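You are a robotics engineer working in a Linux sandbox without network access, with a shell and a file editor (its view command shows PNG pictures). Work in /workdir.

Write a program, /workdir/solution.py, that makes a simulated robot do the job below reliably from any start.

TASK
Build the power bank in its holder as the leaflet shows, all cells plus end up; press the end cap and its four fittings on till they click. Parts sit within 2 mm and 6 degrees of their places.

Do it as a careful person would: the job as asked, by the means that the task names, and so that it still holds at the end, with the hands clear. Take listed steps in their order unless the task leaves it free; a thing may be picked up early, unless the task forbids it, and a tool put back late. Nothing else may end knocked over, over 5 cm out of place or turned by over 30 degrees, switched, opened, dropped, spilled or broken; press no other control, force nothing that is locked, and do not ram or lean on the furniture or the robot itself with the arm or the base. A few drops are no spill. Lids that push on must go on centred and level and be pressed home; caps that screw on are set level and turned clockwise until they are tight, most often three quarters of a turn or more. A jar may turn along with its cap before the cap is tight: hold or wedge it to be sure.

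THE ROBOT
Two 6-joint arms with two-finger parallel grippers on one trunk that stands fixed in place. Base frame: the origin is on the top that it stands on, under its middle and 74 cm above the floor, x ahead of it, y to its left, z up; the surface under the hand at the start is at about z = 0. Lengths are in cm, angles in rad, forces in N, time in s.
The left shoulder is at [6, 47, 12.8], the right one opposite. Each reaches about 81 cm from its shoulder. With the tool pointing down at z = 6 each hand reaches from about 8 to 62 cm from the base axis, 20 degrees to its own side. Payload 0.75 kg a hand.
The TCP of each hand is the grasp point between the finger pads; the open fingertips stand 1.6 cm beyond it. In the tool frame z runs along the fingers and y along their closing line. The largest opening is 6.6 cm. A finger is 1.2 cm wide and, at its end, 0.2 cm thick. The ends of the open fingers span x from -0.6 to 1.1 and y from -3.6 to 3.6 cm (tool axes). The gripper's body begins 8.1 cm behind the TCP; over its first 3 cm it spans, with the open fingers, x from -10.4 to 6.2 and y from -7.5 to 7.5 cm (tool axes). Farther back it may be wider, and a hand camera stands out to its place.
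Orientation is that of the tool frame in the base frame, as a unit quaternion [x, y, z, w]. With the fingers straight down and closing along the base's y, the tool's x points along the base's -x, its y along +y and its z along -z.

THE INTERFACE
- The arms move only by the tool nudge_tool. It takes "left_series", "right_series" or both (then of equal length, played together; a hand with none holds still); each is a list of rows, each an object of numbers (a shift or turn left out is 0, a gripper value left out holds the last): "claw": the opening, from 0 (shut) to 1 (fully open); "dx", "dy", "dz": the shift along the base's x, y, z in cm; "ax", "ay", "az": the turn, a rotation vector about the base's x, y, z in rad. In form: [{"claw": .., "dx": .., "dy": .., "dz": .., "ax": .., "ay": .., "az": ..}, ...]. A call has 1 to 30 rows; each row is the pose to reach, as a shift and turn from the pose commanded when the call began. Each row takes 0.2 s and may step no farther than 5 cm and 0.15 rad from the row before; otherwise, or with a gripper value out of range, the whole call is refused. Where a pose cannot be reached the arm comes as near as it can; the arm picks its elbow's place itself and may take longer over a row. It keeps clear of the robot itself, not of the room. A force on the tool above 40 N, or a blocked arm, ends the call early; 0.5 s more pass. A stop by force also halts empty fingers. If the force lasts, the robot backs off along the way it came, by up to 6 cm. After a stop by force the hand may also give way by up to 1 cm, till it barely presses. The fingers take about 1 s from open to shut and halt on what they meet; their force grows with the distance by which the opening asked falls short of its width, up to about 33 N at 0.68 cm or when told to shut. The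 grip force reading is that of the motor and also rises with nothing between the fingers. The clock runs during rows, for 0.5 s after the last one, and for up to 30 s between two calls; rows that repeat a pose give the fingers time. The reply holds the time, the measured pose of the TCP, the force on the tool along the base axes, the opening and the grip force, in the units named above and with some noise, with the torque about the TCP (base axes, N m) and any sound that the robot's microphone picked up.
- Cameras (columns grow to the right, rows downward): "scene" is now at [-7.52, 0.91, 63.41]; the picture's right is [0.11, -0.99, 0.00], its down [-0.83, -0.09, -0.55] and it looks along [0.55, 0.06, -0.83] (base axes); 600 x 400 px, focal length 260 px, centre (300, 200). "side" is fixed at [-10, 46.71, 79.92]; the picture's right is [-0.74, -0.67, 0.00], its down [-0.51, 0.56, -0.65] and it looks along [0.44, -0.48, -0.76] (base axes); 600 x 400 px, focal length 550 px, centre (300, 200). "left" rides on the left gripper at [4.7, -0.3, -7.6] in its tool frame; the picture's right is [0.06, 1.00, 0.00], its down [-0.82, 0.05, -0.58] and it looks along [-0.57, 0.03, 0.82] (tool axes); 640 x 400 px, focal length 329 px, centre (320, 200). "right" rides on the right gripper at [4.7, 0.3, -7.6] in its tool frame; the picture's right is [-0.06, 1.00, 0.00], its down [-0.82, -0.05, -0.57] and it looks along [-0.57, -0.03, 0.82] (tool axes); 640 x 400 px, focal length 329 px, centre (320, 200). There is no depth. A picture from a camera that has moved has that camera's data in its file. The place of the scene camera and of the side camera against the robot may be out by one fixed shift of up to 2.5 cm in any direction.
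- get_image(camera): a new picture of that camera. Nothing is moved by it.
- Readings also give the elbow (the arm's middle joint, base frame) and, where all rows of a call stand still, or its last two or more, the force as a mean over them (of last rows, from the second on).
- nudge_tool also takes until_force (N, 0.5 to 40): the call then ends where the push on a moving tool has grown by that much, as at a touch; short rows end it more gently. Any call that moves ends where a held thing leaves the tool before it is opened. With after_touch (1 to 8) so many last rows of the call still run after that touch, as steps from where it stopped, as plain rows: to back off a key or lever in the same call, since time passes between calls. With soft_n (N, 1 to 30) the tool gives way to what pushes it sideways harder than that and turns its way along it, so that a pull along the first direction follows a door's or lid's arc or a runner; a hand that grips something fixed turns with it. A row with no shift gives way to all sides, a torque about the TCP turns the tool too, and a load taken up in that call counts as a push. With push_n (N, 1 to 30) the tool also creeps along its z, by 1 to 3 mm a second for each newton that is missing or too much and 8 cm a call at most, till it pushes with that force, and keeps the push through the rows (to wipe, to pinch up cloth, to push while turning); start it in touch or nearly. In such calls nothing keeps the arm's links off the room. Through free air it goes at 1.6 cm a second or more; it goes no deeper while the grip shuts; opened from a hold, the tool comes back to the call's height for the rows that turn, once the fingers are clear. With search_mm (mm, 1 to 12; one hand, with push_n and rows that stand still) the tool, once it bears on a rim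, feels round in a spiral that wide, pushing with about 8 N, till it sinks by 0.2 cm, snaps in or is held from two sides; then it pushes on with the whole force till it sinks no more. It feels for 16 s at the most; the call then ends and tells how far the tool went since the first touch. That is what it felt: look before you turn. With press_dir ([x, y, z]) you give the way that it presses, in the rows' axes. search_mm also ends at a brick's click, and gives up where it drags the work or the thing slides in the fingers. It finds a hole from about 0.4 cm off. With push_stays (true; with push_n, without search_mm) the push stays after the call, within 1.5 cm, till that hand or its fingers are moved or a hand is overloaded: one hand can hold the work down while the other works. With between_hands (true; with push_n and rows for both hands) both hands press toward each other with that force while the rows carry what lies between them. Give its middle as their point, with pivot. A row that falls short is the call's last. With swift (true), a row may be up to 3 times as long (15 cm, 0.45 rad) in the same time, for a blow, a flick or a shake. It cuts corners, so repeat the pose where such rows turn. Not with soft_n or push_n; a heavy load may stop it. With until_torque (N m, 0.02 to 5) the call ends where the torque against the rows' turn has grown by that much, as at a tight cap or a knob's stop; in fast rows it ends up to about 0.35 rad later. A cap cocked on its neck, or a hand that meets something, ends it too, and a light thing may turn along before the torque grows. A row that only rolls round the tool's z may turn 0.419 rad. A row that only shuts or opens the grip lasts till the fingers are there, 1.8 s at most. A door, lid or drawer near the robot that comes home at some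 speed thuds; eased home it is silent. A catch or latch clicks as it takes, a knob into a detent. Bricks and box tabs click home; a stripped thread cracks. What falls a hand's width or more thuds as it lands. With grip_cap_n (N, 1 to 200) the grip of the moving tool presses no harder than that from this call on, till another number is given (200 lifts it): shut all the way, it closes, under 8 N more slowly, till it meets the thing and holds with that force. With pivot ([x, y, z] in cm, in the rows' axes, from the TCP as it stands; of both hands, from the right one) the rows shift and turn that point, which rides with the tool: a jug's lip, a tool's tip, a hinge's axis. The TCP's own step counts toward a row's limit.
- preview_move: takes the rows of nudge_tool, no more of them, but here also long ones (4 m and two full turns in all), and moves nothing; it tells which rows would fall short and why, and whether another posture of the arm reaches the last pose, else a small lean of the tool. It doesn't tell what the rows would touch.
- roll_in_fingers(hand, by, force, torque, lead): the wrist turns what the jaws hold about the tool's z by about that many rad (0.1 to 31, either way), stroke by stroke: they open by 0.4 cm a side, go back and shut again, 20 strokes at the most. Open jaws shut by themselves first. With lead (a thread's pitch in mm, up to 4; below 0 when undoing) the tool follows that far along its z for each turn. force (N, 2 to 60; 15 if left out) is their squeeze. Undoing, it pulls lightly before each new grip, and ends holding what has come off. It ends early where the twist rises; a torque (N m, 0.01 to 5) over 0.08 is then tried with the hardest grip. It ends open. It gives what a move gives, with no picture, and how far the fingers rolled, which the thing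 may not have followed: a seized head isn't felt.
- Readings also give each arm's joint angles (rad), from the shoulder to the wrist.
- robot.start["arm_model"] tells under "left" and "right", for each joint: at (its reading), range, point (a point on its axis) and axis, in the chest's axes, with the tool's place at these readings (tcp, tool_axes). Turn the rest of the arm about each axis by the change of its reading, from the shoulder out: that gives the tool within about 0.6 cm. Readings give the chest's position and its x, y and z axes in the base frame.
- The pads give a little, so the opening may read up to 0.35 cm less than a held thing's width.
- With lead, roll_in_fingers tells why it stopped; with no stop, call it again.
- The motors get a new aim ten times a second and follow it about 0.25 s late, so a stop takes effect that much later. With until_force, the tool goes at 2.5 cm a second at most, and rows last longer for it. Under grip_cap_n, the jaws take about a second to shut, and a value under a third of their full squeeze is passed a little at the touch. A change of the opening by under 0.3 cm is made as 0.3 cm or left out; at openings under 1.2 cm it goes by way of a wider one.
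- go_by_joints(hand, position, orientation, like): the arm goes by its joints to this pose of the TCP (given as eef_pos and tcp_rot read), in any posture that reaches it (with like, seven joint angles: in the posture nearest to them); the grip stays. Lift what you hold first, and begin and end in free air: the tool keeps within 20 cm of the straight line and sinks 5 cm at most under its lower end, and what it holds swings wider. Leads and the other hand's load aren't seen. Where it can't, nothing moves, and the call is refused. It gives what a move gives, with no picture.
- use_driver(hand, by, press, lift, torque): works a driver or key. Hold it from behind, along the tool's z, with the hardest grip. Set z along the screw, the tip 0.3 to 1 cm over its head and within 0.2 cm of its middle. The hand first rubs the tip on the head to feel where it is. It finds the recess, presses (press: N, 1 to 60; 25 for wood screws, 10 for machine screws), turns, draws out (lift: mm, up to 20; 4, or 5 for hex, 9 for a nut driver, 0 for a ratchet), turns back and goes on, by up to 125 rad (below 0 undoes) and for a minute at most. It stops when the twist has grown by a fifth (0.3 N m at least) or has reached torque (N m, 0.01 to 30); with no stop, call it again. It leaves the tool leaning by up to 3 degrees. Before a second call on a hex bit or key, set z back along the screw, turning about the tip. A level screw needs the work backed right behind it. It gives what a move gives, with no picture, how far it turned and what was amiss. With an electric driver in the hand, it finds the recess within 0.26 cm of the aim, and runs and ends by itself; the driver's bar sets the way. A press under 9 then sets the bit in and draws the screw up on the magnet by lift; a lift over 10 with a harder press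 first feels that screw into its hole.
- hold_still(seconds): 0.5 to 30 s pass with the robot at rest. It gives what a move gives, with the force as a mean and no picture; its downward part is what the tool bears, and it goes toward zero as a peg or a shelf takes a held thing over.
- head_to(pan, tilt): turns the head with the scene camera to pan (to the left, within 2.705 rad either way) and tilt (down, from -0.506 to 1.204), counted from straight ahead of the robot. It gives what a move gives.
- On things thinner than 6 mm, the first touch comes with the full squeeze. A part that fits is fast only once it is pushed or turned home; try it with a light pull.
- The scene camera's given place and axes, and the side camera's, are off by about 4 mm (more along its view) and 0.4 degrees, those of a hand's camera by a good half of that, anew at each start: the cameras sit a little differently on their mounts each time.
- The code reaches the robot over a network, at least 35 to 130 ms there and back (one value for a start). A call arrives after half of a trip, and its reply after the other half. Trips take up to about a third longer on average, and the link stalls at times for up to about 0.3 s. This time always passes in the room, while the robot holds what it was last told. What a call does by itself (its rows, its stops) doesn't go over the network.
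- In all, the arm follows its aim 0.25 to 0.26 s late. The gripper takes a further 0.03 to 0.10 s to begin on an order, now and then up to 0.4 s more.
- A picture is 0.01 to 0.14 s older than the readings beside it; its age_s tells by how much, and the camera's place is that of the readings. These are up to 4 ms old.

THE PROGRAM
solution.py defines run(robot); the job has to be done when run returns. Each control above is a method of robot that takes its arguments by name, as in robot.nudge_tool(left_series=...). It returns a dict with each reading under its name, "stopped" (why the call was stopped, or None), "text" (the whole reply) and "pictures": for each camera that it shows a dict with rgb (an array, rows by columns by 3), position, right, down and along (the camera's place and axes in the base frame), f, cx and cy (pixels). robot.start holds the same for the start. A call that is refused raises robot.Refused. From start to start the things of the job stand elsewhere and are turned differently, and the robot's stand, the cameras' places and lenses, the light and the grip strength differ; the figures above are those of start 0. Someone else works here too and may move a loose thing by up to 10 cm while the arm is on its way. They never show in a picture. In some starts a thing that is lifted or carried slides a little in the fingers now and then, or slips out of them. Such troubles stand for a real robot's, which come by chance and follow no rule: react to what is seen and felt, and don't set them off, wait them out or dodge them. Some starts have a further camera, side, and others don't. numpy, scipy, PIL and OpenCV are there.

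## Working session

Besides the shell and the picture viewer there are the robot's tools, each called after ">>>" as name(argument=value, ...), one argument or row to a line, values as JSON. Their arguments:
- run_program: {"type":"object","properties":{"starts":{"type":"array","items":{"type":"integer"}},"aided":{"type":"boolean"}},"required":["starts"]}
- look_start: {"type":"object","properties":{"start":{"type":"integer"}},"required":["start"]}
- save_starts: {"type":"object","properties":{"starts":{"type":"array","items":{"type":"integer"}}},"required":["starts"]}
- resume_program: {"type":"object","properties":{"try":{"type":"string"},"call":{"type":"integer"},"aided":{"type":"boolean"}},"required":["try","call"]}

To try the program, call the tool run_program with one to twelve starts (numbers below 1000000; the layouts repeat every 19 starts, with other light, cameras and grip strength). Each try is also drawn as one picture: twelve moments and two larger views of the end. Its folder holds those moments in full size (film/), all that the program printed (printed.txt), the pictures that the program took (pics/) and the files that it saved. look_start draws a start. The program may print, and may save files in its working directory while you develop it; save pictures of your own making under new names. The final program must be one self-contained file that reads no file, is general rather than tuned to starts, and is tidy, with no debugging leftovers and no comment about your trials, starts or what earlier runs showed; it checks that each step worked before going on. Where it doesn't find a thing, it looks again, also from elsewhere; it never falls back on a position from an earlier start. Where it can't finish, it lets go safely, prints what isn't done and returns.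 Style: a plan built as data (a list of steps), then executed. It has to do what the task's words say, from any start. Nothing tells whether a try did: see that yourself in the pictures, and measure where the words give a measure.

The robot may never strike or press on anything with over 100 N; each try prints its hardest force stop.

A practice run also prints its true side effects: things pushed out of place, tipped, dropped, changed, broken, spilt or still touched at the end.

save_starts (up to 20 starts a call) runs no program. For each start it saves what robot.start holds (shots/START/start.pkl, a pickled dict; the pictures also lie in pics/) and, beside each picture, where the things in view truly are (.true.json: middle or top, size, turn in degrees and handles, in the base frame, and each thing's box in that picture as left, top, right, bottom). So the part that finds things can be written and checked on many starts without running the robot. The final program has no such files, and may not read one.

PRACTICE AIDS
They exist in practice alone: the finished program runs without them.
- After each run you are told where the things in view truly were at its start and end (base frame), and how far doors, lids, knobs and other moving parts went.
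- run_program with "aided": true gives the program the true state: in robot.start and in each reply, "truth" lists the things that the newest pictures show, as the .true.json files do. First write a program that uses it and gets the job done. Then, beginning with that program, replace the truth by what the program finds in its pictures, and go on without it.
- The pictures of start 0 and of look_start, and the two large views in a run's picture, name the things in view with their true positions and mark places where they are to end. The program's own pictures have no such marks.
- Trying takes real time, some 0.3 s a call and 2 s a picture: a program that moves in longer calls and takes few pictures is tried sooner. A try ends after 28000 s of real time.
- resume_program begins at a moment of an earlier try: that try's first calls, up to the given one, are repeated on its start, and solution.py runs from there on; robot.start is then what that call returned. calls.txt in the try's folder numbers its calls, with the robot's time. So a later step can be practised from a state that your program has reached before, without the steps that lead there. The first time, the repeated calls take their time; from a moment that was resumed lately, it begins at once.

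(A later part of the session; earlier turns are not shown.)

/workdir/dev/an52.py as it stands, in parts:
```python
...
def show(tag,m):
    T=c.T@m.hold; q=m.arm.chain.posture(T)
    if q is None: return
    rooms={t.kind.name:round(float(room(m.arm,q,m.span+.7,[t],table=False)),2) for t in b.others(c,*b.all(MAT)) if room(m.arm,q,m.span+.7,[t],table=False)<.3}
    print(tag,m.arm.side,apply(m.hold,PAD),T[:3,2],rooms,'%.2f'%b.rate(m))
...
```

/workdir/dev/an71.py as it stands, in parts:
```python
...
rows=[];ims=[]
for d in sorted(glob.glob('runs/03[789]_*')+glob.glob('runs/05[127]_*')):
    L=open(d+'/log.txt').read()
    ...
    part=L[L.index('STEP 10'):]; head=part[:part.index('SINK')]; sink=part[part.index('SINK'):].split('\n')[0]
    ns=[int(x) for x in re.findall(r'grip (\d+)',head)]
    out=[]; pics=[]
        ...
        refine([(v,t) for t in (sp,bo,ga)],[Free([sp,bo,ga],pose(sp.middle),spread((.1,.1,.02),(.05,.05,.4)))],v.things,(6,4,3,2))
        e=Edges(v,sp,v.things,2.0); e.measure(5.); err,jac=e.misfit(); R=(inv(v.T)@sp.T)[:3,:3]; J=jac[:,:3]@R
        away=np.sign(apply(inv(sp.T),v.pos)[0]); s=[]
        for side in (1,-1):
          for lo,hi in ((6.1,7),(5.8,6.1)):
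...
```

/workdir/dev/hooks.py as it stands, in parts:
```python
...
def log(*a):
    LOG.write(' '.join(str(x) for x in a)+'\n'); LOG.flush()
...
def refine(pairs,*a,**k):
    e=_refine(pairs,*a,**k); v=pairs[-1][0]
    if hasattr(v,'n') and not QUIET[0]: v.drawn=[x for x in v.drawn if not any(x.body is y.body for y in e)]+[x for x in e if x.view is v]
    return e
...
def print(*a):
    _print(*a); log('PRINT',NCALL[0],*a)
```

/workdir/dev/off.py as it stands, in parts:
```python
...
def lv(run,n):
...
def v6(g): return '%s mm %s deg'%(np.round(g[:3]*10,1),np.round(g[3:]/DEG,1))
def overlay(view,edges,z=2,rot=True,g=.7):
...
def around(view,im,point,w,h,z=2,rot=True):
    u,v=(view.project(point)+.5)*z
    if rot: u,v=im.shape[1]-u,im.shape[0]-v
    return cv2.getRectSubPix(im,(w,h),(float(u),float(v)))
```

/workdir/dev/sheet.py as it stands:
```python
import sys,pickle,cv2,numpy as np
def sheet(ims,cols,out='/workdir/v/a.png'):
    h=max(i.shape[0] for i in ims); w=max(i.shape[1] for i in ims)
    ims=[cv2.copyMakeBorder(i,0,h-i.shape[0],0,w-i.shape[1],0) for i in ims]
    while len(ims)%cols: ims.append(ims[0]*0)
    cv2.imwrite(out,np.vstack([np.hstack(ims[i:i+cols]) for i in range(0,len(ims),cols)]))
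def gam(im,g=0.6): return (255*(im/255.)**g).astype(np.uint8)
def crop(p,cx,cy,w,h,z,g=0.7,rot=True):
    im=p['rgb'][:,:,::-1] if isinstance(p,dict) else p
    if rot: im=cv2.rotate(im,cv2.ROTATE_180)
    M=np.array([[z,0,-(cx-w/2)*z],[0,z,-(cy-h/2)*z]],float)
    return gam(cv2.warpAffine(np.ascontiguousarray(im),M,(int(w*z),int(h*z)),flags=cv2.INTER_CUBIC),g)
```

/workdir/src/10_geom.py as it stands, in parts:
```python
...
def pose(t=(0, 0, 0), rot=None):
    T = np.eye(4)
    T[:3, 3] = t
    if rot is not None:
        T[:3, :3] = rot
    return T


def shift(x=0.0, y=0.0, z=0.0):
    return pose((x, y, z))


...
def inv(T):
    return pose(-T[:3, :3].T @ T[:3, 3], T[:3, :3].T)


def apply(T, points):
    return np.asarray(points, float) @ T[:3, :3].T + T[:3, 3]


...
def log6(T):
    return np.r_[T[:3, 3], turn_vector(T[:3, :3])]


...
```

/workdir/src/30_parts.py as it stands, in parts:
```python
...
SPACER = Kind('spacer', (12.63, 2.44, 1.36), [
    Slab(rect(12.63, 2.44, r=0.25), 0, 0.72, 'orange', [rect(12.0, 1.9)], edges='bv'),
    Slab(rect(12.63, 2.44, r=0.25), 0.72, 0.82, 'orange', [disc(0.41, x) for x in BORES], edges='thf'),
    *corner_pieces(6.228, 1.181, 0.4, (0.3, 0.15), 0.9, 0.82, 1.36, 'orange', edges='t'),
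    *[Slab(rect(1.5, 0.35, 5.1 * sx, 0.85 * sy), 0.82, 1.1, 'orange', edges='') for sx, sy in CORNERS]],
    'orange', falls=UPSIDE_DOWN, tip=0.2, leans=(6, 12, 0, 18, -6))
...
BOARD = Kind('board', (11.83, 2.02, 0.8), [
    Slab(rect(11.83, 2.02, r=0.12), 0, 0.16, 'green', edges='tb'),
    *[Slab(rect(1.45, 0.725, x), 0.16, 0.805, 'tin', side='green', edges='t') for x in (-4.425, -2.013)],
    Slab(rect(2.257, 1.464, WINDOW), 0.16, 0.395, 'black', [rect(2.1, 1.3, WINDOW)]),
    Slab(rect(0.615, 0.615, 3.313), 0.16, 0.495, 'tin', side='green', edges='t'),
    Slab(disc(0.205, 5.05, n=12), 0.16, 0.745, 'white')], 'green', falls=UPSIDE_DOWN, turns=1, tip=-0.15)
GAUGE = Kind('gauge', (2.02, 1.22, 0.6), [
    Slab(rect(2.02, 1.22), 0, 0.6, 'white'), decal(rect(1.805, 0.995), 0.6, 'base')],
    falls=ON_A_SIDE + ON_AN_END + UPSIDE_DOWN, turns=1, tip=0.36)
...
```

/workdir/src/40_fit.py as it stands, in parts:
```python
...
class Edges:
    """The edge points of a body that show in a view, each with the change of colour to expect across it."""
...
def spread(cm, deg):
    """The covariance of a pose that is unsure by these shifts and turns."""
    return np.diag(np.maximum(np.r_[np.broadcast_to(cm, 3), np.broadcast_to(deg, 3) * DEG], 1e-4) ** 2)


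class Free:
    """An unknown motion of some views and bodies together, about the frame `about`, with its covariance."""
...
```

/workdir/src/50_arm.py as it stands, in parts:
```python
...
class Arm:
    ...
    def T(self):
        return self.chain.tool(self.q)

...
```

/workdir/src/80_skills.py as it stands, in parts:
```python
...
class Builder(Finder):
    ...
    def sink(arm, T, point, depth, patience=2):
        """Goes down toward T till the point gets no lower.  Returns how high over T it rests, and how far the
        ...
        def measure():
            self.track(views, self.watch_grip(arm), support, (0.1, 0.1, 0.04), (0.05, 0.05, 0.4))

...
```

View /workdir/v/show.jpg

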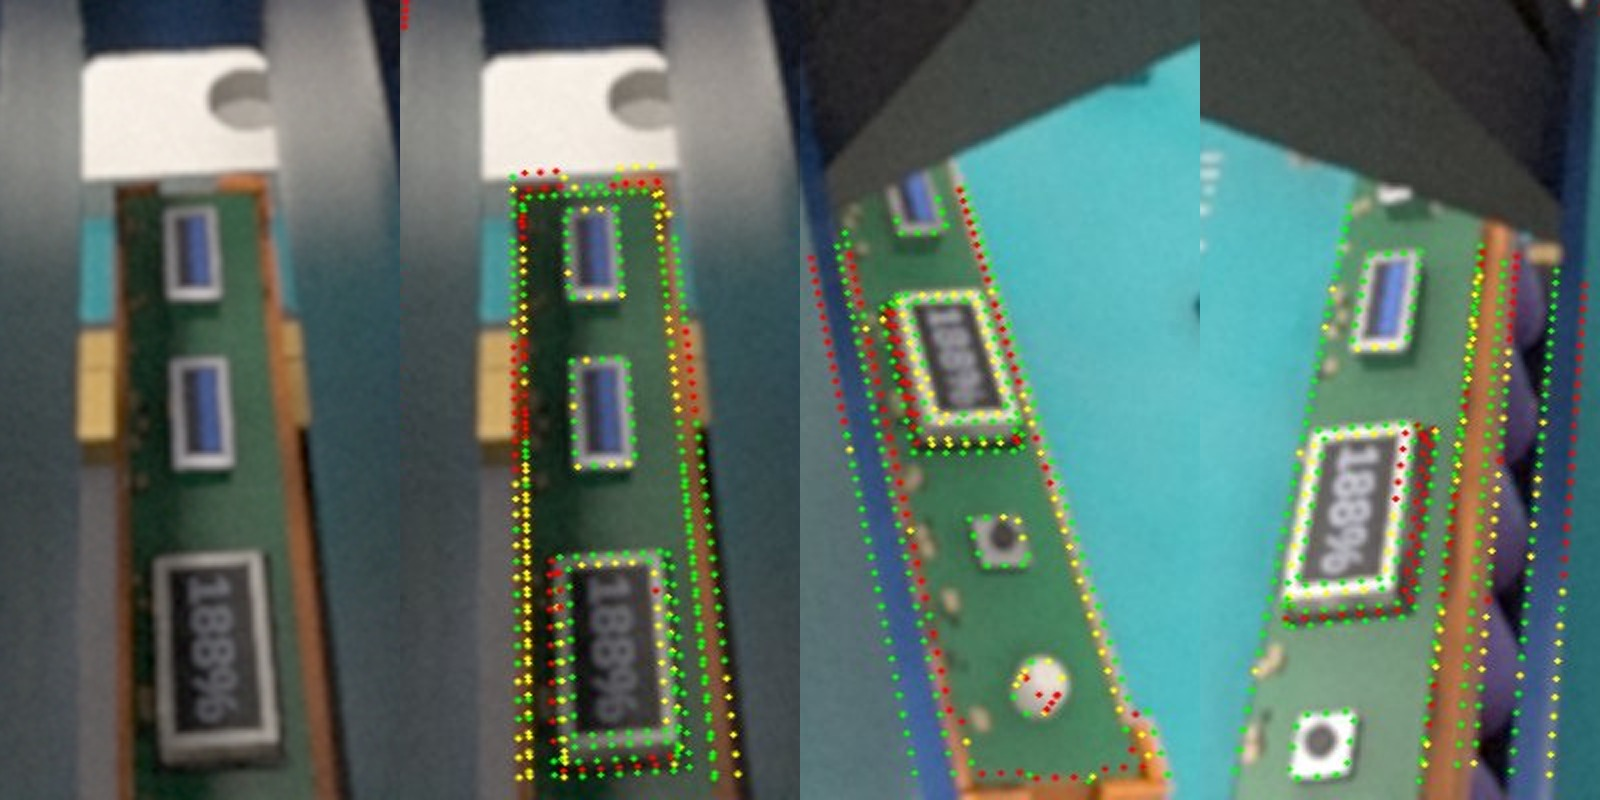

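```bash
cd /workdir && python - <<'E'
s=open('dev/an71.py').read()
s=s.replace("e=Edges(v,sp,v.things,2.0); e.measure(5.);","e=Edges(v,sp,v.things,2.0)\n        if not len(e): out.append(' '*20); pics.append(np.zeros((110,260,3),np.uint8)); continue\n        e.measure(5.);")
open('dev/an71.py','w').write(s)
E
python dev/an71.py
```

```text
037_start128     -  0.8    -    - |    -    -  1.9 -1.1 | rests 0.08 owed 0.47 now [-0.   1.4  0.8] mm 
037_start129  -0.4  1.4    -    - |    -    -  1.3  1.3 | rests 0.06 owed 0.47 now [0.5 1.3 0.6] mm [ 0
037_start130     -    -    -    - |    -    -  0.7  0.9 | rests 0.09 owed 0.38 now [0.6 0.8 0.9] mm [ 0
037_start131                      |    -    - -1.2  0.5 | rests 0.14 owed 0.50 now [0.3 1.7 1.4] mm [1.
037_start132     -    -    -    - |    -    -  2.4 -0.7 | rests 0.05 owed 0.49 now [0.6 1.2 0.5] mm [ 0
037_start133                      |    -    -  1.0  0.5 | rests 0.13 owed 0.45 now [0.2 1.4 1.3] mm [1.
037_start134     -    -    -    - |    -    -    -    - | rests -0.03 owed 0.21 now [ 0.3  0.9 -0.3] mm
038_start135                      |    -    -  2.5 -0.5 | rests 0.96 owed 0.90 now [1.  1.9 9.6] mm [ 1
038_start136  -1.2  0.5    -    - |    -    -  0.8 -0.8 | rests 0.15 owed 0.37 now [0.  1.3 1.5] mm [ 0
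038_start137     -    -    -    - |    -    -  1.7  1.0 | rests 0.07 owed 0.40 now [-0.5  1.3  0.7] mm 
038_start138     -  0.2    -    - |    -    -  1.5 -1.4 | rests 0.09 owed 0.44 now [0.  1.4 0.9] mm [ 1
038_start139     -    -    -    - |    -    - -1.5  0.5 | rests 0.08 owed 0.36 now [-0.2  1.   0.8] mm 
038_start140     -    -    -    - |    -    -  1.7 -1.2 | rests 0.14 owed 0.50 now [0.7 1.6 1.4] mm [ 0
038_start141     -  1.0    -    - |    -    - -1.3 -0.4 | rests 0.08 owed 0.40 now [0.7 0.1 0.8] mm [ 0
038_start142     -    -    -    - |    -    -  0.3  0.6 | rests 0.09 owed 0.49 now [-0.5  0.9  0.9] mm 
039_start143     -    -    -    - |    -    -  0.2 -0.1 | rests 0.19 owed 0.39 now [-0.1  1.   1.9] mm 
039_start144     -    -    -    - |    -    -  1.8 -1.3 | rests 0.11 owed 0.42 now [0.3 0.  1.1] mm [ 0
039_start145     -    -    -    - |    -    -  0.4  1.3 | rests 0.08 owed 0.36 now [0.4 0.9 0.8] mm [ 0
039_start146                      |    -    - -1.9  0.7 | rests 6.27 owed 0.30 now [-0.3  0.6 62.7] mm 
039_start149     -    -    -    - |    -    -  2.1 -0.9 | rests 0.11 owed 0.48 now [0.1 1.9 1.1] mm [ 2
039_start150     -    -    -    - |    -    -  0.2 -1.3 | rests 0.10 owed 0.39 now [0.2 1.6 1. ] mm [0.
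051_start151     -    -    -    - |    -    -  1.1  1.3 | rests 0.07 owed 0.51 now [0.3 1.2 0.7] mm [ 1
051_start152     -    -    -    - |    -    -  0.6  1.5 | rests 0.13 owed 0.42 now [-0.1  1.1  1.3] mm 
051_start153     -    -    -    - |    -    - -0.1  0.1 | rests 0.19 owed 0.43 now [0.  1.  1.9] mm [ 1
051_start154     -  0.5    -    - |    -    -  1.6  0.5 | rests 0.11 owed 0.34 now [0.1 0.9 1.1] mm [ 0
051_start155     -    -    -    - |    -    -  0.8 -2.0 | rests 0.14 owed 0.39 now [0.7 1.9 1.4] mm [ 2
051_start156     -    -    -    - |    -    -  2.3 -0.9 | rests -0.02 owed 0.36 now [ 0.2  0.7 -0.2] mm
051_start157  -0.7  1.0    -    - |    -    -  0.9  0.7 | rests 0.11 owed 0.34 now [0.7 0.8 1.1] mm [ 0
051_start158                      |    -    -  1.3  0.4 | rests 0.11 owed 0.36 now [0.1 0.3 1.1] mm [ 0
052_start159     -    -    -    - |    -    -  1.8 -1.0 | rests 0.12 owed 0.39 now [-0.1  1.5  1.2] mm 
052_start160     -    -    -    - |    -    -  0.1  0.2 | rests 0.11 owed 0.36 now [0.2 0.6 1.1] mm [ 0
052_start161     -  1.0    -    - |    -    -  1.5 -1.6 | rests 0.11 owed 0.51 now [0.3 2.2 1.1] mm [ 1
052_start163     -    -    -    - |    -    -  0.5  0.9 | rests 0.15 owed 0.34 now [0.4 0.9 1.5] mm [ 0
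052_start164     -    -    -    - |    -    -  0.0  0.4 | rests 0.08 owed 0.48 now [0.1 1.6 0.8] mm [ 0
052_start165     -    -    -    - |    -    - -0.1  0.8 | rests 4.68 owed 0.76 now [-0.6  0.9 46.8] mm 
052_start166   0.7  2.3    -    - |    -    -  2.9 -0.2 | rests 5.89 owed 0.31 now [ 0.5  0.5 58.9] mm 
057_start167     -    -    -    - |    -    -  0.6  0.8 | rests 0.17 owed 0.33 now [0.2 0.4 1.7] mm [ 0
057_start168     -    -    -    - |    -    -  2.3 -0.8 | rests 0.07 owed 0.49 now [0.6 0.9 0.7] mm [ 0
057_start169     -    -    -    - |    -    - -0.1 -0.4 | rests 0.31 owed 0.36 now [-0.2  0.5  3.1] mm 
057_start170                      |    -    -  0.1  0.6 | rests 4.65 owed 0.73 now [-1.5 -1.  46.5] mm 
057_start171     -    -    -    - |    -    -  0.7  1.0 | rests 0.11 owed 0.46 now [0.2 0.7 1.1] mm [ 0
057_start172     -    -    -    - |    -    -  2.4 -0.7 | rests 0.14 owed 0.40 now [0.2 1.9 1.4] mm [ 0
057_start173     -  1.5    -    - |    -    -  0.9  1.0 | rests 5.88 owed 0.49 now [-3.   2.4 58.8] mm 
057_start174     -    -    -    - |    -    -  1.8 -1.3 | rests 0.14 owed 0.39 now [-0.1  1.4  1.4] mm 
```

View /workdir/v/show.jpg

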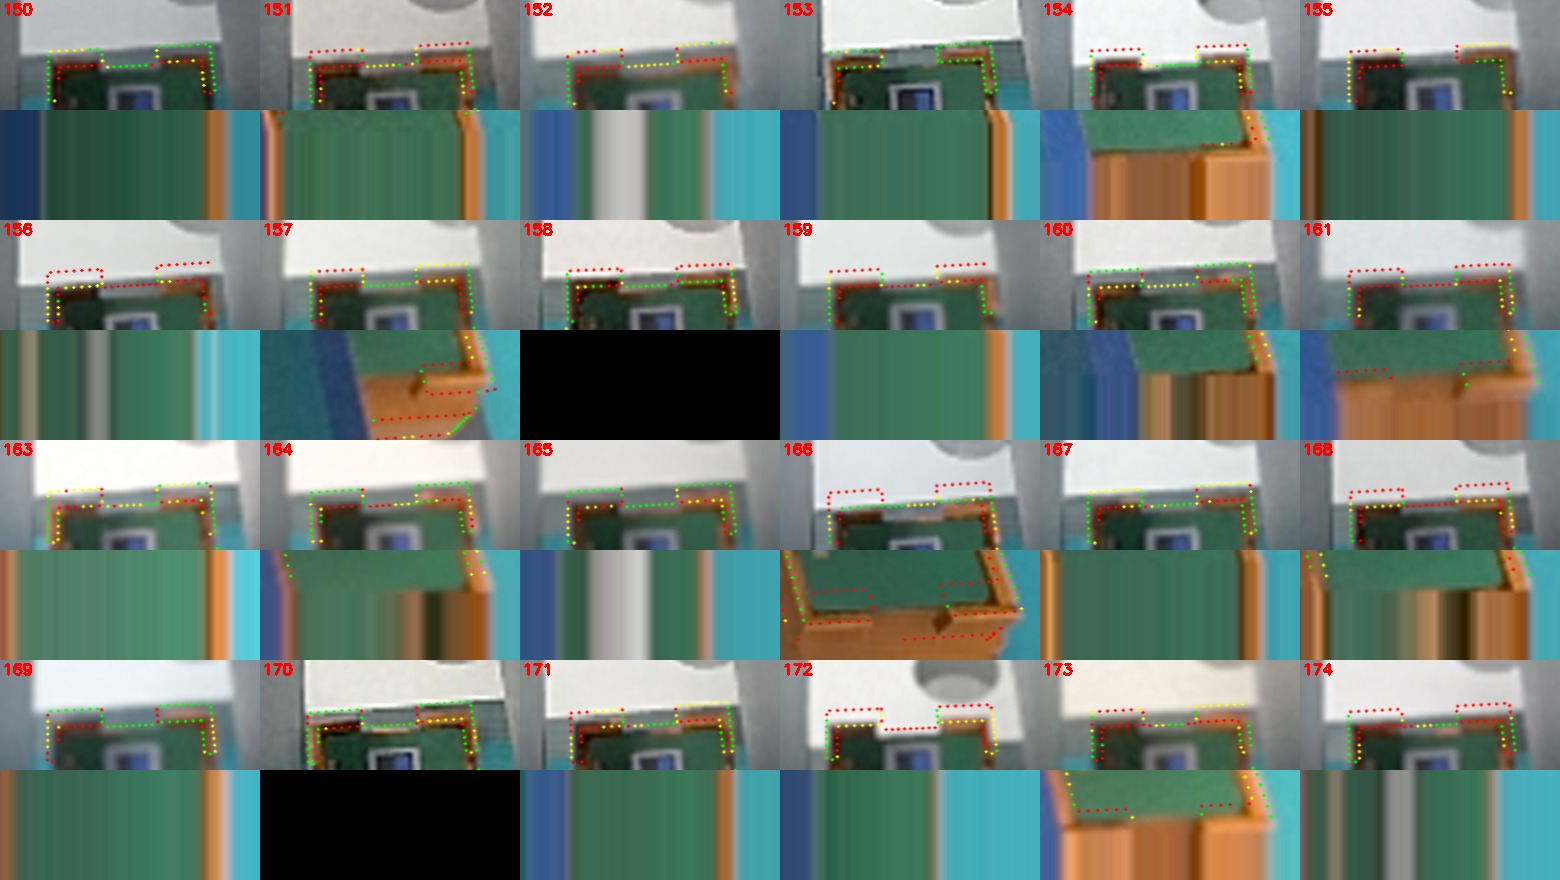

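```bash
cd /workdir && for d in runs/05[127]_*; do echo -n "$(basename $d) "; grep "RESULT board\|RESULT gauge" $d/log.txt | cut -c7-45 | tr '\n' ' '; echo; done; sed -n '/STEP 6/,/STEP 9/p' runs/052_start166/log.txt | grep -v "creep\|stops so far" | cut -c1-150; cat dev/dims.py | head -50
```

```text
051_start151  board True [ 0.3  0.4 -0. ] mm [ 1.5    gauge True [0.1 0.2 0.8] mm [ 0.5  0.5 
051_start152  board True [ 0.3  0.3 -0. ] mm [ 1. -0  gauge True [-0.1  0.2  0.4] mm [ 0.3 - 
051_start153  board True [ 0.1  0.2 -0. ] mm [-0.2 -  gauge True [-0.3  0.   0.6] mm [ 0.3   
051_start154  board True [-0.   0.1  0.2] mm [0.  0.  gauge True [-0.1  0.2  0.1] mm [ 0.3   
051_start155  board True [0.1 0.1 0.2] mm [-0.3 -0.   gauge True [0.3 0.1 0. ] mm [-0.4  0.2 
051_start156  board True [ 0.3 -0.  -1.2] mm [ 1.2 -  gauge True [ 0.2 -0.1  0.4] mm [ 0.7   
051_start157  board True [ 0.3 -0.1  0.2] mm [-0.     gauge True [-0.3 -0.1  0.4] mm [-0.6   
051_start158  board True [ 0.6 -0.1 -0.8] mm [ 0.9 -  gauge True [ 0.3 -0.1  0.4] mm [ 0.2   
052_start159  board True [0.  0.2 0.1] mm [-0.4  0.   gauge True [-0.4 -0.1  0.5] mm [-0.    
052_start160  board True [ 0.5  0.2 -0.8] mm [ 0.7 -  gauge True [0.2 0.1 0.1] mm [ 0.1  0.3 
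052_start161  board True [ 0.2 -0.  -0.2] mm [-0.2    gauge True [-0.4 -0.3  0.6] mm [0.4 0. 
052_start162 
052_start163  board True [ 0.2 -0.1 -0.2] mm [-0.  -  gauge True [-0.1 -0.3  0.2] mm [0.3 0. 
052_start164  board True [0.1 0.  0.1] mm [-0.1 -0.   gauge True [-0.1 -0.1  0.4] mm [-0.    
052_start165  board True [ 1.   0.  -0.6] mm [ 0.1 -  gauge True [ 0.2 -0.3  0.6] mm [ 0.    
052_start166  board True [ 0.5  0.1 -1. ] mm [ 1.1 -  gauge True [ 0.1 -0.3  0.9] mm [ 0.1   
057_start167  board True [ 0.4 -0.3 -0.7] mm [-0.  -  gauge True [-0.4  0.   0.6] mm [-0.1 - 
057_start168  board True [-0.1  0.1  0. ] mm [ 2.1    gauge True [0.2 0.1 0.3] mm [ 0.4  0.3 
057_start169  board True [0.  0.  0.3] mm [-0.3  0.   gauge True [-0.5  0.2  0.7] mm [ 0.1   
057_start170  board True [ 0.2 -0.  -0.2] mm [-0.1 -  gauge True [ 0.6 -0.2 -0.2] mm [0.3 0. 
057_start171  board True [ 0.6  0.1 -0.5] mm [0.6 0.  gauge True [-0.4  0.2  0.6] mm [ 0.2   
057_start172  board True [ 0.1  0.1 -0.1] mm [1.2 0.  gauge True [-0.4 -0.4  0.8] mm [ 0.3   
057_start173  board True [-0.   0.2  0.4] mm [-0.7    gauge True [ 0.2 -0.3  0.4] mm [-0.  - 
057_start174  board True [ 0.4  0.  -0.8] mm [ 1.9 -  gauge True [-0.5 -0.4  1. ] mm [ 0.2   
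STEP 6 spacer 563 time 808 cpu 74
 PICK 563 spacer left [31.85 29.43  1.06] tilt 0 gap 1.4 tool z [ 0.1  -0.04 -0.99]
  locate 565 spacer agree 0.92 moved [-0.4 -0.1  0.7] mm [-0.1 -0.1  0. ] deg at [31.82 29.42  0.45] tilt 0.2
  locate 565 spacer agree 0.92 moved [-0.4 -0.2  0.7] mm [-0.1 -0.1  0. ] deg at [31.82 29.42  0.45] tilt 0.2
  locate 567 spacer agree 0.93 moved [-0.4 -0.1  0.4] mm [ 0.3 -0.  -0.1] deg at [31.78 29.4   0.49] tilt 0.4
  locate 567 spacer agree 0.92 moved [-0.   0.1  0.1] mm [ 0.4 -0.2 -0. ] deg at [31.78 29.41  0.5 ] tilt 0.8
  locate 567 spacer agree 0.94 moved [-1.   0.7  1.4] mm [-0.  -0.2 -0. ] deg at [31.79 29.39  0.44] tilt 0.2
  locate 570 spacer agree 0.95 moved [0.  0.2 0.3] mm [0.1 0.  0. ] deg at [31.8  29.4   0.46] tilt 0.2
  jaws [-0.2  0.4 -0.2] mm [ 0.2 -0.   0.1] deg w 2.33
  grip 578 True agree 0.96 moved [0.2 0.1 1.1] mm [-0.1 -0.6 -0.4] deg w 2.33
  tips in part [0.24 0.34]
  grip 580 True agree 0.91 moved [ 0.  -0.1 -0.1] mm [ 0.1  0.2 -0. ] deg w 2.33
  locate 580 base agree 0.86 moved [ 0.5 -0.   0.1] mm [-0.  -0.   0.3] deg at [31.02 -0.92  1.24] tilt 0.1
  grip 582 True agree 0.92 moved [-0.2  0.   0.6] mm [ 0.  -0.5  0. ] deg w 2.33
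  locate 582 base agree 0.75 moved [-0.1 -0.2 -0.2] mm [-0.  -0.   0.4] deg at [31.01 -0.94  1.21] tilt 0.1
  grip 585 True agree 0.89 moved [-0.1  0.   0.1] mm [0.1 0.1 0.1] deg w 2.33
  locate 585 base agree 0.51 moved [ 0.3 -0.5 -0. ] mm [ 0.  -0.  -0.1] deg at [31.04 -0.98  1.21] tilt 0.1
  locate 585 base agree 0.52 moved [ 0.3 -0.4 -0. ] mm [ 0.  -0.  -0.1] deg at [31.04 -0.98  1.21] tilt 0.1
  locate 585 base agree 0.50 moved [ 0.3 -0.4 -0. ] mm [ 0.  -0.  -0.1] deg at [31.04 -0.98  1.21] tilt 0.1
  SINK 614 from [-0.5  0.5 10.8] mm [ 0.   0.2 -0.1] deg rests -0.28 owed 0.45 now [-0.2 -0.9 -2.8] mm [-0.6 -0.2 -0.1] deg
  jaws [-0.7  1.7 -1. ] mm [0.5 0.2 0.2] deg w 3.22
  locate 619 spacer agree 0.94 moved [-0.4 -0.1 -0.9] mm [ 0.  -0.  -0.2] deg at [30.99 -0.99  7.37] tilt 0.1
  locate 621 spacer agree 0.95 moved [-0.2  0.1 -0.1] mm [ 0.  -0.  -0.1] deg at [30.97 -0.98  7.36] tilt 0.1
  locate 621 spacer agree 0.95 moved [-0.   0.1  0.1] mm [0.2 0.4 0. ] deg at [30.97 -0.97  7.37] tilt 0.3
  locate 621 base agree 0.78 moved [ 0.3 -0.   0.1] mm [ 0.   0.  -0.1] deg at [31.01 -0.98  1.11] tilt 0.1
RESULT spacer True [-0.1 -0.3  0.1] mm [-0.4  0.2  0.1] deg
SAVED s6.pkl call 621
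STEP 7 contact strip 621 time 922 cpu 81
 PICK 621 contact strip left [46.05 24.21  1.22] tilt 0 gap 1.4 tool z [-0.   -0.11 -0.99]
  locate 623 contact strip agree 0.99 moved [0.6 0.3 0.3] mm [ 0.1 -0.   0. ] deg at [46.12 24.24  1.11] tilt 0.1
  locate 623 contact strip agree 0.99 moved [0.6 0.3 0.3] mm [ 0.1 -0.   0. ] deg at [46.12 24.24  1.11] tilt 0.1
  locate 625 contact strip agree 0.84 moved [-0.2  0.1  0.4] mm [ 0.1  0.2 -0.1] deg at [46.09 24.25  1.15] tilt 0.1
  locate 625 contact strip agree 0.85 moved [-0.   0.1  0.1] mm [ 0.1  1.3 -0. ] deg at [46.09 24.26  1.16] tilt 1.4
  locate 625 contact strip agree 0.82 moved [0.1 0.7 0.9] mm [-0.1  0.1  0. ] deg at [46.09 24.22  1.09] tilt 0.1
  locate 628 contact strip agree 0.83 moved [0.  0.3 0.5] mm [ 0.2 -0.  -0. ] deg at [46.09 24.25  1.14] tilt 0.1
  jaws [-0.   0.1  0.2] mm [0. 0. 0.] deg w 1.0
  grip 636 True agree 1.00 moved [-0.4  0.1  0.5] mm [ 0.  -0.6  0.3] deg w 1.0
  tips in part [-0.03  0.06]
  grip 638 True agree 0.83 moved [ 0.1 -0.1 -0.2] mm [ 0.   0.2 -0.1] deg w 1.0
  locate 638 spacer agree 0.86 moved [-0.6 -0.2 -0.3] mm [-0.   0.   0.2] deg at [30.94 -1.    7.34] tilt 0.1
  grip 640 True agree 0.82 moved [ 0.  -0.  -0.1] mm [0.  0.1 0.1] deg w 1.0
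  locate 640 spacer agree 0.85 moved [0.5 0.  0.2] mm [ 0.  -0.  -0.1] deg at [30.99 -1.    7.35] tilt 0.1
  grip 643 True agree 0.94 moved [-0.1  0.1  0.3] mm [-0.  -0.3  0. ] deg w 1.0
  locate 643 spacer agree 0.82 moved [-0.1  0.   0. ] mm [ 0. -0.  0.] deg at [30.99 -0.99  7.35] tilt 0.1
  SINK 661 from [-0.2 -0.1  6.9] mm [ 0.2 -0.2  0.2] deg rests 0.07 owed 0.46 now [ 0.2 -0.5  0.7] mm [-0.5 -0.8  0.1] deg
  jaws [0.2 0.5 0.2] mm [ 0.  0. -0.] deg w 1.89
  locate 666 contact strip agree 0.95 moved [ 0.4 -0.5 -0.4] mm [-0.   0.  -0.3] deg at [31.02 -1.04  8.15] tilt 0.1
  locate 668 contact strip agree 0.91 moved [-0.2  0.2  0.2] mm [ 0.  0. -0.] deg at [31.   -1.03  8.17] tilt 0.1
  locate 668 contact strip agree 0.88 moved [ 0.1 -0.2 -0.2] mm [0.2 0.6 0. ] deg at [31.02 -1.05  8.15] tilt 0.5
  locate 668 spacer agree 0.96 moved [-0.2  0.2  0.3] mm [0. 0. 0.] deg at [30.99 -1.01  7.36] tilt 0.1
RESULT contact strip True [ 0.3  0.3 -0.5] mm [-0.6  0.2  0. ] deg
SAVED s7.pkl call 668
STEP 8 board 668 time 1002 cpu 84
 PICK 668 board left [40.32  8.07  1.43] tilt 0 gap 1.4 tool z [ 0.01 -0.1  -0.99]
  locate 670 board agree 0.95 moved [0.1 0.4 0.1] mm [ 0.   0.  -0.1] deg at [40.33  8.11  1.04] tilt 0.1
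  locate 670 board agree 0.95 moved [0.1 0.4 0.1] mm [-0.   0.  -0.1] deg at [40.33  8.11  1.04] tilt 0.0
  locate 672 board agree 0.82 moved [-0.4  0.5  0.3] mm [0.2 0.1 0. ] deg at [40.29  8.16  1.07] tilt 0.2
  locate 672 board agree 0.82 moved [0.  0.  0.1] mm [0. 0. 0.] deg at [40.29  8.17  1.08] tilt 0.3
  locate 672 board agree 0.81 moved [0.1 0.4 0.5] mm [ 0.1  0.  -0. ] deg at [40.29  8.15  1.05] tilt 0.1
  locate 675 board agree 0.86 moved [0.2 0.1 0.2] mm [ 0.  -0.1  0. ] deg at [40.31  8.16  1.07] tilt 0.2
  jaws [0.1 0.  0. ] mm [0. 0. 0.] deg w 1.89
  grip 689 True agree 0.89 moved [-0.5  0.1  0.5] mm [-0.5 -0.7  0.1] deg w 1.89
  tips in part [-0.02  0.07]
  grip 691 True agree 0.86 moved [-0.  -0.  -0.1] mm [ 0.3  0.1 -0.1] deg w 1.89
  locate 691 spacer agree 0.71 moved [ 0.1 -0.   0.1] mm [0.  0.  0.5] deg at [31.   -1.01  7.37] tilt 0.1
  locate 691 spacer agree 0.67 moved [-0.2  0.   0. ] mm [0.  0.  0.2] deg at [30.97 -1.01  7.37] tilt 0.1
  locate 691 spacer agree 0.70 moved [ 0.  -0.   0.1] mm [0.  0.  0.4] deg at [30.99 -1.01  7.37] tilt 0.1
  grip 693 True agree 0.89 moved [0. 0. 0.] mm [ 0.1 -0.   0.1] deg w 1.89
  locate 693 spacer agree 0.78 moved [ 0.  -0.2 -0.3] mm [ 0.   0.  -0.5] deg at [31.   -1.03  7.34] tilt 0.1
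  grip 696 True agree 0.91 moved [-0.4  0.   0.8] mm [-0.2 -0.3 -0. ] deg w 1.89
  locate 696 spacer agree 0.81 moved [-0.2  0.3  0.5] mm [ 0.   0.  -0.1] deg at [30.98 -1.    7.39] tilt 0.1
  SINK 727 from [-0.5  0.2  4.2] mm [-0.  -0.3  0. ] deg rests -0.20 owed 0.38 now [ 0.3 -1.  -2. ] mm [-0.7 -0.5  0.1] deg
  jaws [-0.1  0.7 -1.6] mm [ 0.3 -0.1  0. ] deg w 2.89
  locate 732 board agree 0.93 moved [-0.  -0.1 -0.3] mm [-0.  -0.   0.3] deg at [30.98 -1.01  8.46] tilt 0.1
  locate 734 board agree 0.93 moved [-0.2  0.2  0.2] mm [-0.  -0.  -0.1] deg at [30.95 -0.99  8.48] tilt 0.1
  locate 734 board agree 0.92 moved [ 0.1 -0.3 -0.5] mm [-0.2 -1.1  0.1] deg at [30.96 -1.02  8.42] tilt 1.2
  locate 734 spacer agree 0.91 moved [-0.   0.1  0.5] mm [ 0.   0.  -0.1] deg at [30.95 -0.98  7.43] tilt 0.1
RESULT board True [ 0.5  0.1 -1. ] mm [ 1.1 -0.2  0.1] deg
SAVED s8.pkl call 734
STEP 9 gauge 734 time 1107 cpu 90
exec(open('/workdir/dev/off.py').read()); exec(open('/workdir/dev/bundle.py').read())
def group(run,ns,kind,floor=None,pick=None):
    vs=[lv(run,n) for n in ns]; last=vs[-1]
    t=min([t for t in last.things if t.kind is kind],key=lambda t:np.linalg.norm(t.pos-last.tool[:3,3]))
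    b=Body(kind.slabs,level(t.T)); b.name=kind.name
    if floor is not None: b.T[2,3]=floor
    sc=[x for x in last.things if x is not t]+[b]
    for v in vs: v.scene=sc
    return [(v,b) for v in vs],[Free([b],b.T,spread((.2,.2,.02 if floor is not None else .2),(.2,.2,2*(kind.turns>0))))]+[Free([v],v.T,spread(.02,.05)) for v in vs]
def held(run,ns,kind,sig=.04):
    P,F=[],[]
    for n in ns:
        v=lv(run,n); b=Body(kind.slabs,v.held.T); b.name=kind.name; v.scene=[x for x in v.things if x is not v.held]+[b]
        P.append((v,b)); F.append(Free([b],v.tool@pose(PAD),spread((sig,.03,sig),(.4,1.5,.4))))
    return P,F
def go(groups,shapes,keys):
    P=sum([g[0] for g in groups],[]); F=sum([g[1] for g in groups],[])
    bundle(P,F,lambda v:v.scene,shapes,keys,(4,3,2,2,2,2,2),spacing=2.0); return P
if __name__=='__main__':
    D=dict(r=.6,z0=.55,z1=1.05,cx=1.68,cy=.985,c0=.56,c1=1.02,sx=1.2,sy=.5)
    kn=lambda c,s:lambda:[Slab(disc(D['r']),D['z0'],D['z1'],c,rounded=True),Slab(disc(s,n=12),0,D['z0'],c,rounded=True)]
    S={'red button':kn('red',.3),'yellow lens':kn('yellow',.35),'port cover':lambda:[Slab(rect(D['cx'],D['cy'],r=.12),D['c0'],D['c1'],'black',rounded=True),Slab(rect(D['sx'],D['sy']),0,D['c0'],'black',rounded=True)]}
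    go([group('021',(786,788,791),RED,0),held('021',(798,),RED)],S,['r','z0','z1'])
    go([group('021',(848,850,853),YELLOW,0),held('021',(860,),YELLOW)],S,['r','z0','z1'])
    go([group('021',(786,788,791),RED,0),held('021',(798,),RED),group('021',(848,850,853),YELLOW,0),held('021',(860,),YELLOW),group('021',(844,846),RED),group('021',(892,894),YELLOW)],S,['r','z0','z1'])
    go([group('021',(896,898,901),COVER,0),held('021',(908,),COVER),group('021',(940,942),COVER)],S,['cx','cy','c0','c1','sx','sy'])
```

```bash
cd /workdir && cat > /tmp/z.py <<'E'
exec(open('/workdir/dev/off.py').read())
ims=[]
for n in sys.argv[2:]:
    v=lv(sys.argv[1],int(n)); get=lambda k:[t for t in v.things if t.kind is k][0]
    sp=get(SPACER); ts=[t for t in (sp,get(BOARD),get(GAUGE)) if np.linalg.norm(t.pos-sp.pos)<4]
    refine([(v,t) for t in ts],[Free(ts,pose(sp.middle),spread((.1,.1,.05),(.05,.05,.4)))],v.things,(6,4,3,2))
    es=[Edges(v,t,v.things,3.) for t in ts]
    im=overlay(v,es,z=4); raw=overlay(v,[],z=4); away=np.sign(apply(inv(sp.T),v.pos)[0])
    col=np.vstack([around(v,i,apply(sp.T,(5.8*away*s,0,1.2)),390,h,z=4) for s,h in ((-1,170),(1,260)) for i in (raw,im)]); cv2.putText(col,n,(2,14),0,.5,(0,0,255),2); ims.append(col)
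cv2.imwrite('/workdir/v/show.jpg',np.hstack(ims),[1,92])
E
python /tmp/z.py 052_start166 619 732 734 1085
```

```text
(no output)
```

View /workdir/v/show.jpg

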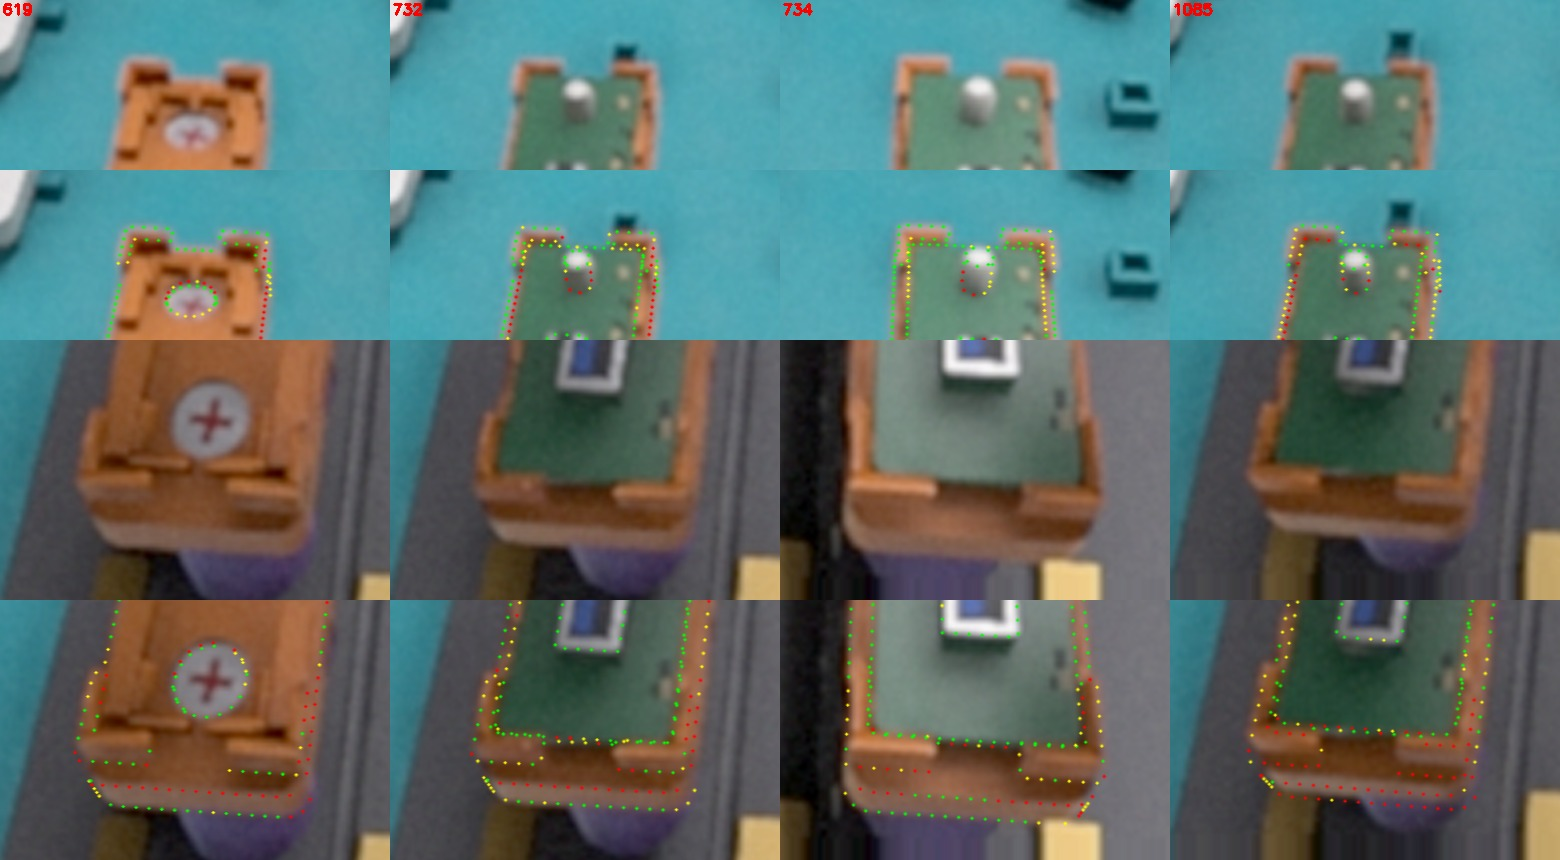

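```bash
cd /workdir && cat > dev/an72.py <<'E'
exec(open('/workdir/dev/off.py').read())
import re,os
ims=[]
for d in sorted(glob.glob('runs/03[789]_*')+glob.glob('runs/05[127]_*')):
    L=open(d+'/log.txt').read()
    if 'STEP 10' not in L: continue
    part=L[L.index('STEP 10'):]; head=part[:part.index('SINK')]; sink=part[part.index('SINK'):].split('\n')[0]
    n=[int(x) for x in re.findall(r'grip (\d+)',head)][-1]
    v=lv(d[5:],n); get=lambda k:[t for t in v.things if t.kind is k][0]
    sp,bo,ga=get(SPACER),get(BOARD),get(GAUGE)
    off=log6(inv(sp.T@shift(z=1.1))@bo.T)
    print(d[5:],v6(off),'|',sink[sink.index('rests'):][:45])
    sp.T=bo.T@shift(z=-1.1)
    refine([(v,t) for t in (sp,bo,ga)],[Free([sp,bo,ga],pose(sp.middle),spread((.1,.1,.02),(.05,.05,.4)))],v.things,(6,4,3,2))
    e=Edges(v,sp,v.things,2.0); away=np.sign(apply(inv(sp.T),v.pos)[0])
    im=around(v,overlay(v,[e],z=4),apply(sp.T,(-6.1*away,0,1.36)),260,110,z=4); cv2.putText(im,d[-3:],(2,14),0,.5,(0,0,255),2); ims.append(im)
ims=ims[-24:]
cv2.imwrite('v/show.jpg',np.vstack([np.hstack(ims[i:i+6]) for i in range(0,24,6)]),[1,92])
E
python dev/an72.py
```

```text
037_start128 [ 0.2  0.7 -0.3] mm [ 0.  -0.   0.2] deg | rests 0.08 owed 0.47 now [-0.   1.4  0.8] mm 
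037_start129 [ 0.7  0.3 -0.7] mm [ 0. -0.  0.] deg | rests 0.06 owed 0.47 now [0.5 1.3 0.6] mm [ 0
037_start130 [ 0.3  0.1 -0.4] mm [ 0.  -0.   0.2] deg | rests 0.09 owed 0.38 now [0.6 0.8 0.9] mm [ 0
037_start131 [ 0.4 -0.   0. ] mm [-0. -0.  0.] deg | rests 0.14 owed 0.50 now [0.3 1.7 1.4] mm [1.
037_start132 [ 0.9 -0.4 -0.7] mm [ 0.  -0.  -0.3] deg | rests 0.05 owed 0.49 now [0.6 1.2 0.5] mm [ 0
037_start133 [-0.   0.1 -0.1] mm [ 0.  -0.   0.1] deg | rests 0.13 owed 0.45 now [0.2 1.4 1.3] mm [1.
037_start134 [ 0.1  1.2 -0.5] mm [ 0.  -0.  -0.1] deg | rests -0.03 owed 0.21 now [ 0.3  0.9 -0.3] mm
038_start135 [ 0.8  0.9 -0.5] mm [-0.  -0.  -0.6] deg | rests 0.96 owed 0.90 now [1.  1.9 9.6] mm [ 1
038_start136 [-0.1  0.3  0.1] mm [ 0. -0.  0.] deg | rests 0.15 owed 0.37 now [0.  1.3 1.5] mm [ 0
038_start137 [ 0.2 -0.1 -0.6] mm [0.  0.  0.3] deg | rests 0.07 owed 0.40 now [-0.5  1.3  0.7] mm 
038_start138 [-0.2 -0.2 -0. ] mm [ 0. -0. -0.] deg | rests 0.09 owed 0.44 now [0.  1.4 0.9] mm [ 1
038_start139 [ 0.4  0.1 -0.5] mm [-0.  -0.   0.3] deg | rests 0.08 owed 0.36 now [-0.2  1.   0.8] mm 
038_start140 [ 0.9  1.1 -0.1] mm [ 0.  0. -0.] deg | rests 0.14 owed 0.50 now [0.7 1.6 1.4] mm [ 0
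038_start141 [ 0.4  0.7 -0.5] mm [ 0.   0.  -0.2] deg | rests 0.08 owed 0.40 now [0.7 0.1 0.8] mm [ 0
038_start142 [ 0.6  0.3 -0.3] mm [ 0.  -0.   0.1] deg | rests 0.09 owed 0.49 now [-0.5  0.9  0.9] mm 
039_start143 [0.2 0.1 0.7] mm [-0.  -0.  -0.1] deg | rests 0.19 owed 0.39 now [-0.1  1.   1.9] mm 
039_start144 [ 0.9  0.3 -0.6] mm [ 0.  -0.   0.1] deg | rests 0.11 owed 0.42 now [0.3 0.  1.1] mm [ 0
039_start145 [ 0.2 -0.1 -0.7] mm [ 0.  -0.  -0.1] deg | rests 0.08 owed 0.36 now [0.4 0.9 0.8] mm [ 0
039_start146 [ 0.8  0.3 -0.1] mm [ 0. -0.  0.] deg | rests 6.27 owed 0.30 now [-0.3  0.6 62.7] mm 
039_start149 [ 0.4  0.4 -0.2] mm [ 0.  -0.   0.2] deg | rests 0.11 owed 0.48 now [0.1 1.9 1.1] mm [ 2
039_start150 [ 0.   0.3 -0.3] mm [ 0.  0. -0.] deg | rests 0.10 owed 0.39 now [0.2 1.6 1. ] mm [0.
051_start151 [ 0.6 -0.6 -1. ] mm [ 0.  -0.  -0.3] deg | rests 0.07 owed 0.51 now [0.3 1.2 0.7] mm [ 1
051_start152 [ 0.5 -0.1 -0.7] mm [-0.  -0.  -0.1] deg | rests 0.13 owed 0.42 now [-0.1  1.1  1.3] mm 
051_start153 [-0.2  0.3  0.4] mm [ 0.  -0.   0.1] deg | rests 0.19 owed 0.43 now [0.  1.  1.9] mm [ 1
051_start154 [-0.3 -0.1 -0.4] mm [-0.  -0.  -0.1] deg | rests 0.11 owed 0.34 now [0.1 0.9 1.1] mm [ 0
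051_start155 [-0.1  0.3  0.6] mm [-0.  -0.   0.2] deg | rests 0.14 owed 0.39 now [0.7 1.9 1.4] mm [ 2
051_start156 [ 0.6  0.1 -1.4] mm [ 0.  -0.   0.2] deg | rests -0.02 owed 0.36 now [ 0.2  0.7 -0.2] mm
051_start157 [ 0.3 -0.2 -0.4] mm [-0. -0. -0.] deg | rests 0.11 owed 0.34 now [0.7 0.8 1.1] mm [ 0
051_start158 [ 0.4  0.5 -0.2] mm [ 0. -0. -0.] deg | rests 0.11 owed 0.36 now [0.1 0.3 1.1] mm [ 0
052_start159 [-0.1  0.2  0.1] mm [-0.  -0.  -0.1] deg | rests 0.12 owed 0.39 now [-0.1  1.5  1.2] mm 
052_start160 [ 0.5  0.5 -0.5] mm [ 0. -0.  0.] deg | rests 0.11 owed 0.36 now [0.2 0.6 1.1] mm [ 0
052_start161 [ 0.3  0.1 -0.4] mm [ 0.  -0.  -0.1] deg | rests 0.11 owed 0.51 now [0.3 2.2 1.1] mm [ 1
052_start163 [ 0.2  0.  -0.7] mm [ 0.  -0.   0.4] deg | rests 0.15 owed 0.34 now [0.4 0.9 1.5] mm [ 0
052_start164 [ 0.5  0.4 -0.1] mm [ 0.  -0.  -0.1] deg | rests 0.08 owed 0.48 now [0.1 1.6 0.8] mm [ 0
052_start165 [ 0.5 -0.4 -0.7] mm [ 0.  -0.  -0.4] deg | rests 4.68 owed 0.76 now [-0.6  0.9 46.8] mm 
052_start166 [ 1.3 -0.  -1.6] mm [ 0.2  0.  -0.5] deg | rests 5.89 owed 0.31 now [ 0.5  0.5 58.9] mm 
057_start167 [ 0.2 -0.4 -0.4] mm [-0.  -0.  -0.4] deg | rests 0.17 owed 0.33 now [0.2 0.4 1.7] mm [ 0
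057_start168 [ 0.1 -0.2 -0.9] mm [ 0.  -0.  -0.1] deg | rests 0.07 owed 0.49 now [0.6 0.9 0.7] mm [ 0
057_start169 [0.1 0.2 0.1] mm [-0.  -0.  -0.1] deg | rests 0.31 owed 0.36 now [-0.2  0.5  3.1] mm 
057_start170 [ 0.3  0.4 -0.3] mm [ 0.  -0.   0.2] deg | rests 4.65 owed 0.73 now [-1.5 -1.  46.5] mm 
057_start171 [ 0.6  0.4 -0.4] mm [ 0.   0.  -0.2] deg | rests 0.11 owed 0.46 now [0.2 0.7 1.1] mm [ 0
057_start172 [-0.1 -0.1 -0.8] mm [ 0. -0.  0.] deg | rests 0.14 owed 0.40 now [0.2 1.9 1.4] mm [ 0
057_start173 [ 0.5 -0.7 -0.2] mm [-0.  -0.  -0.3] deg | rests 5.88 owed 0.49 now [-3.   2.4 58.8] mm 
057_start174 [ 0.6 -0.1 -0.2] mm [ 0.  -0.   0.2] deg | rests 0.14 owed 0.39 now [-0.1  1.4  1.4] mm 
```

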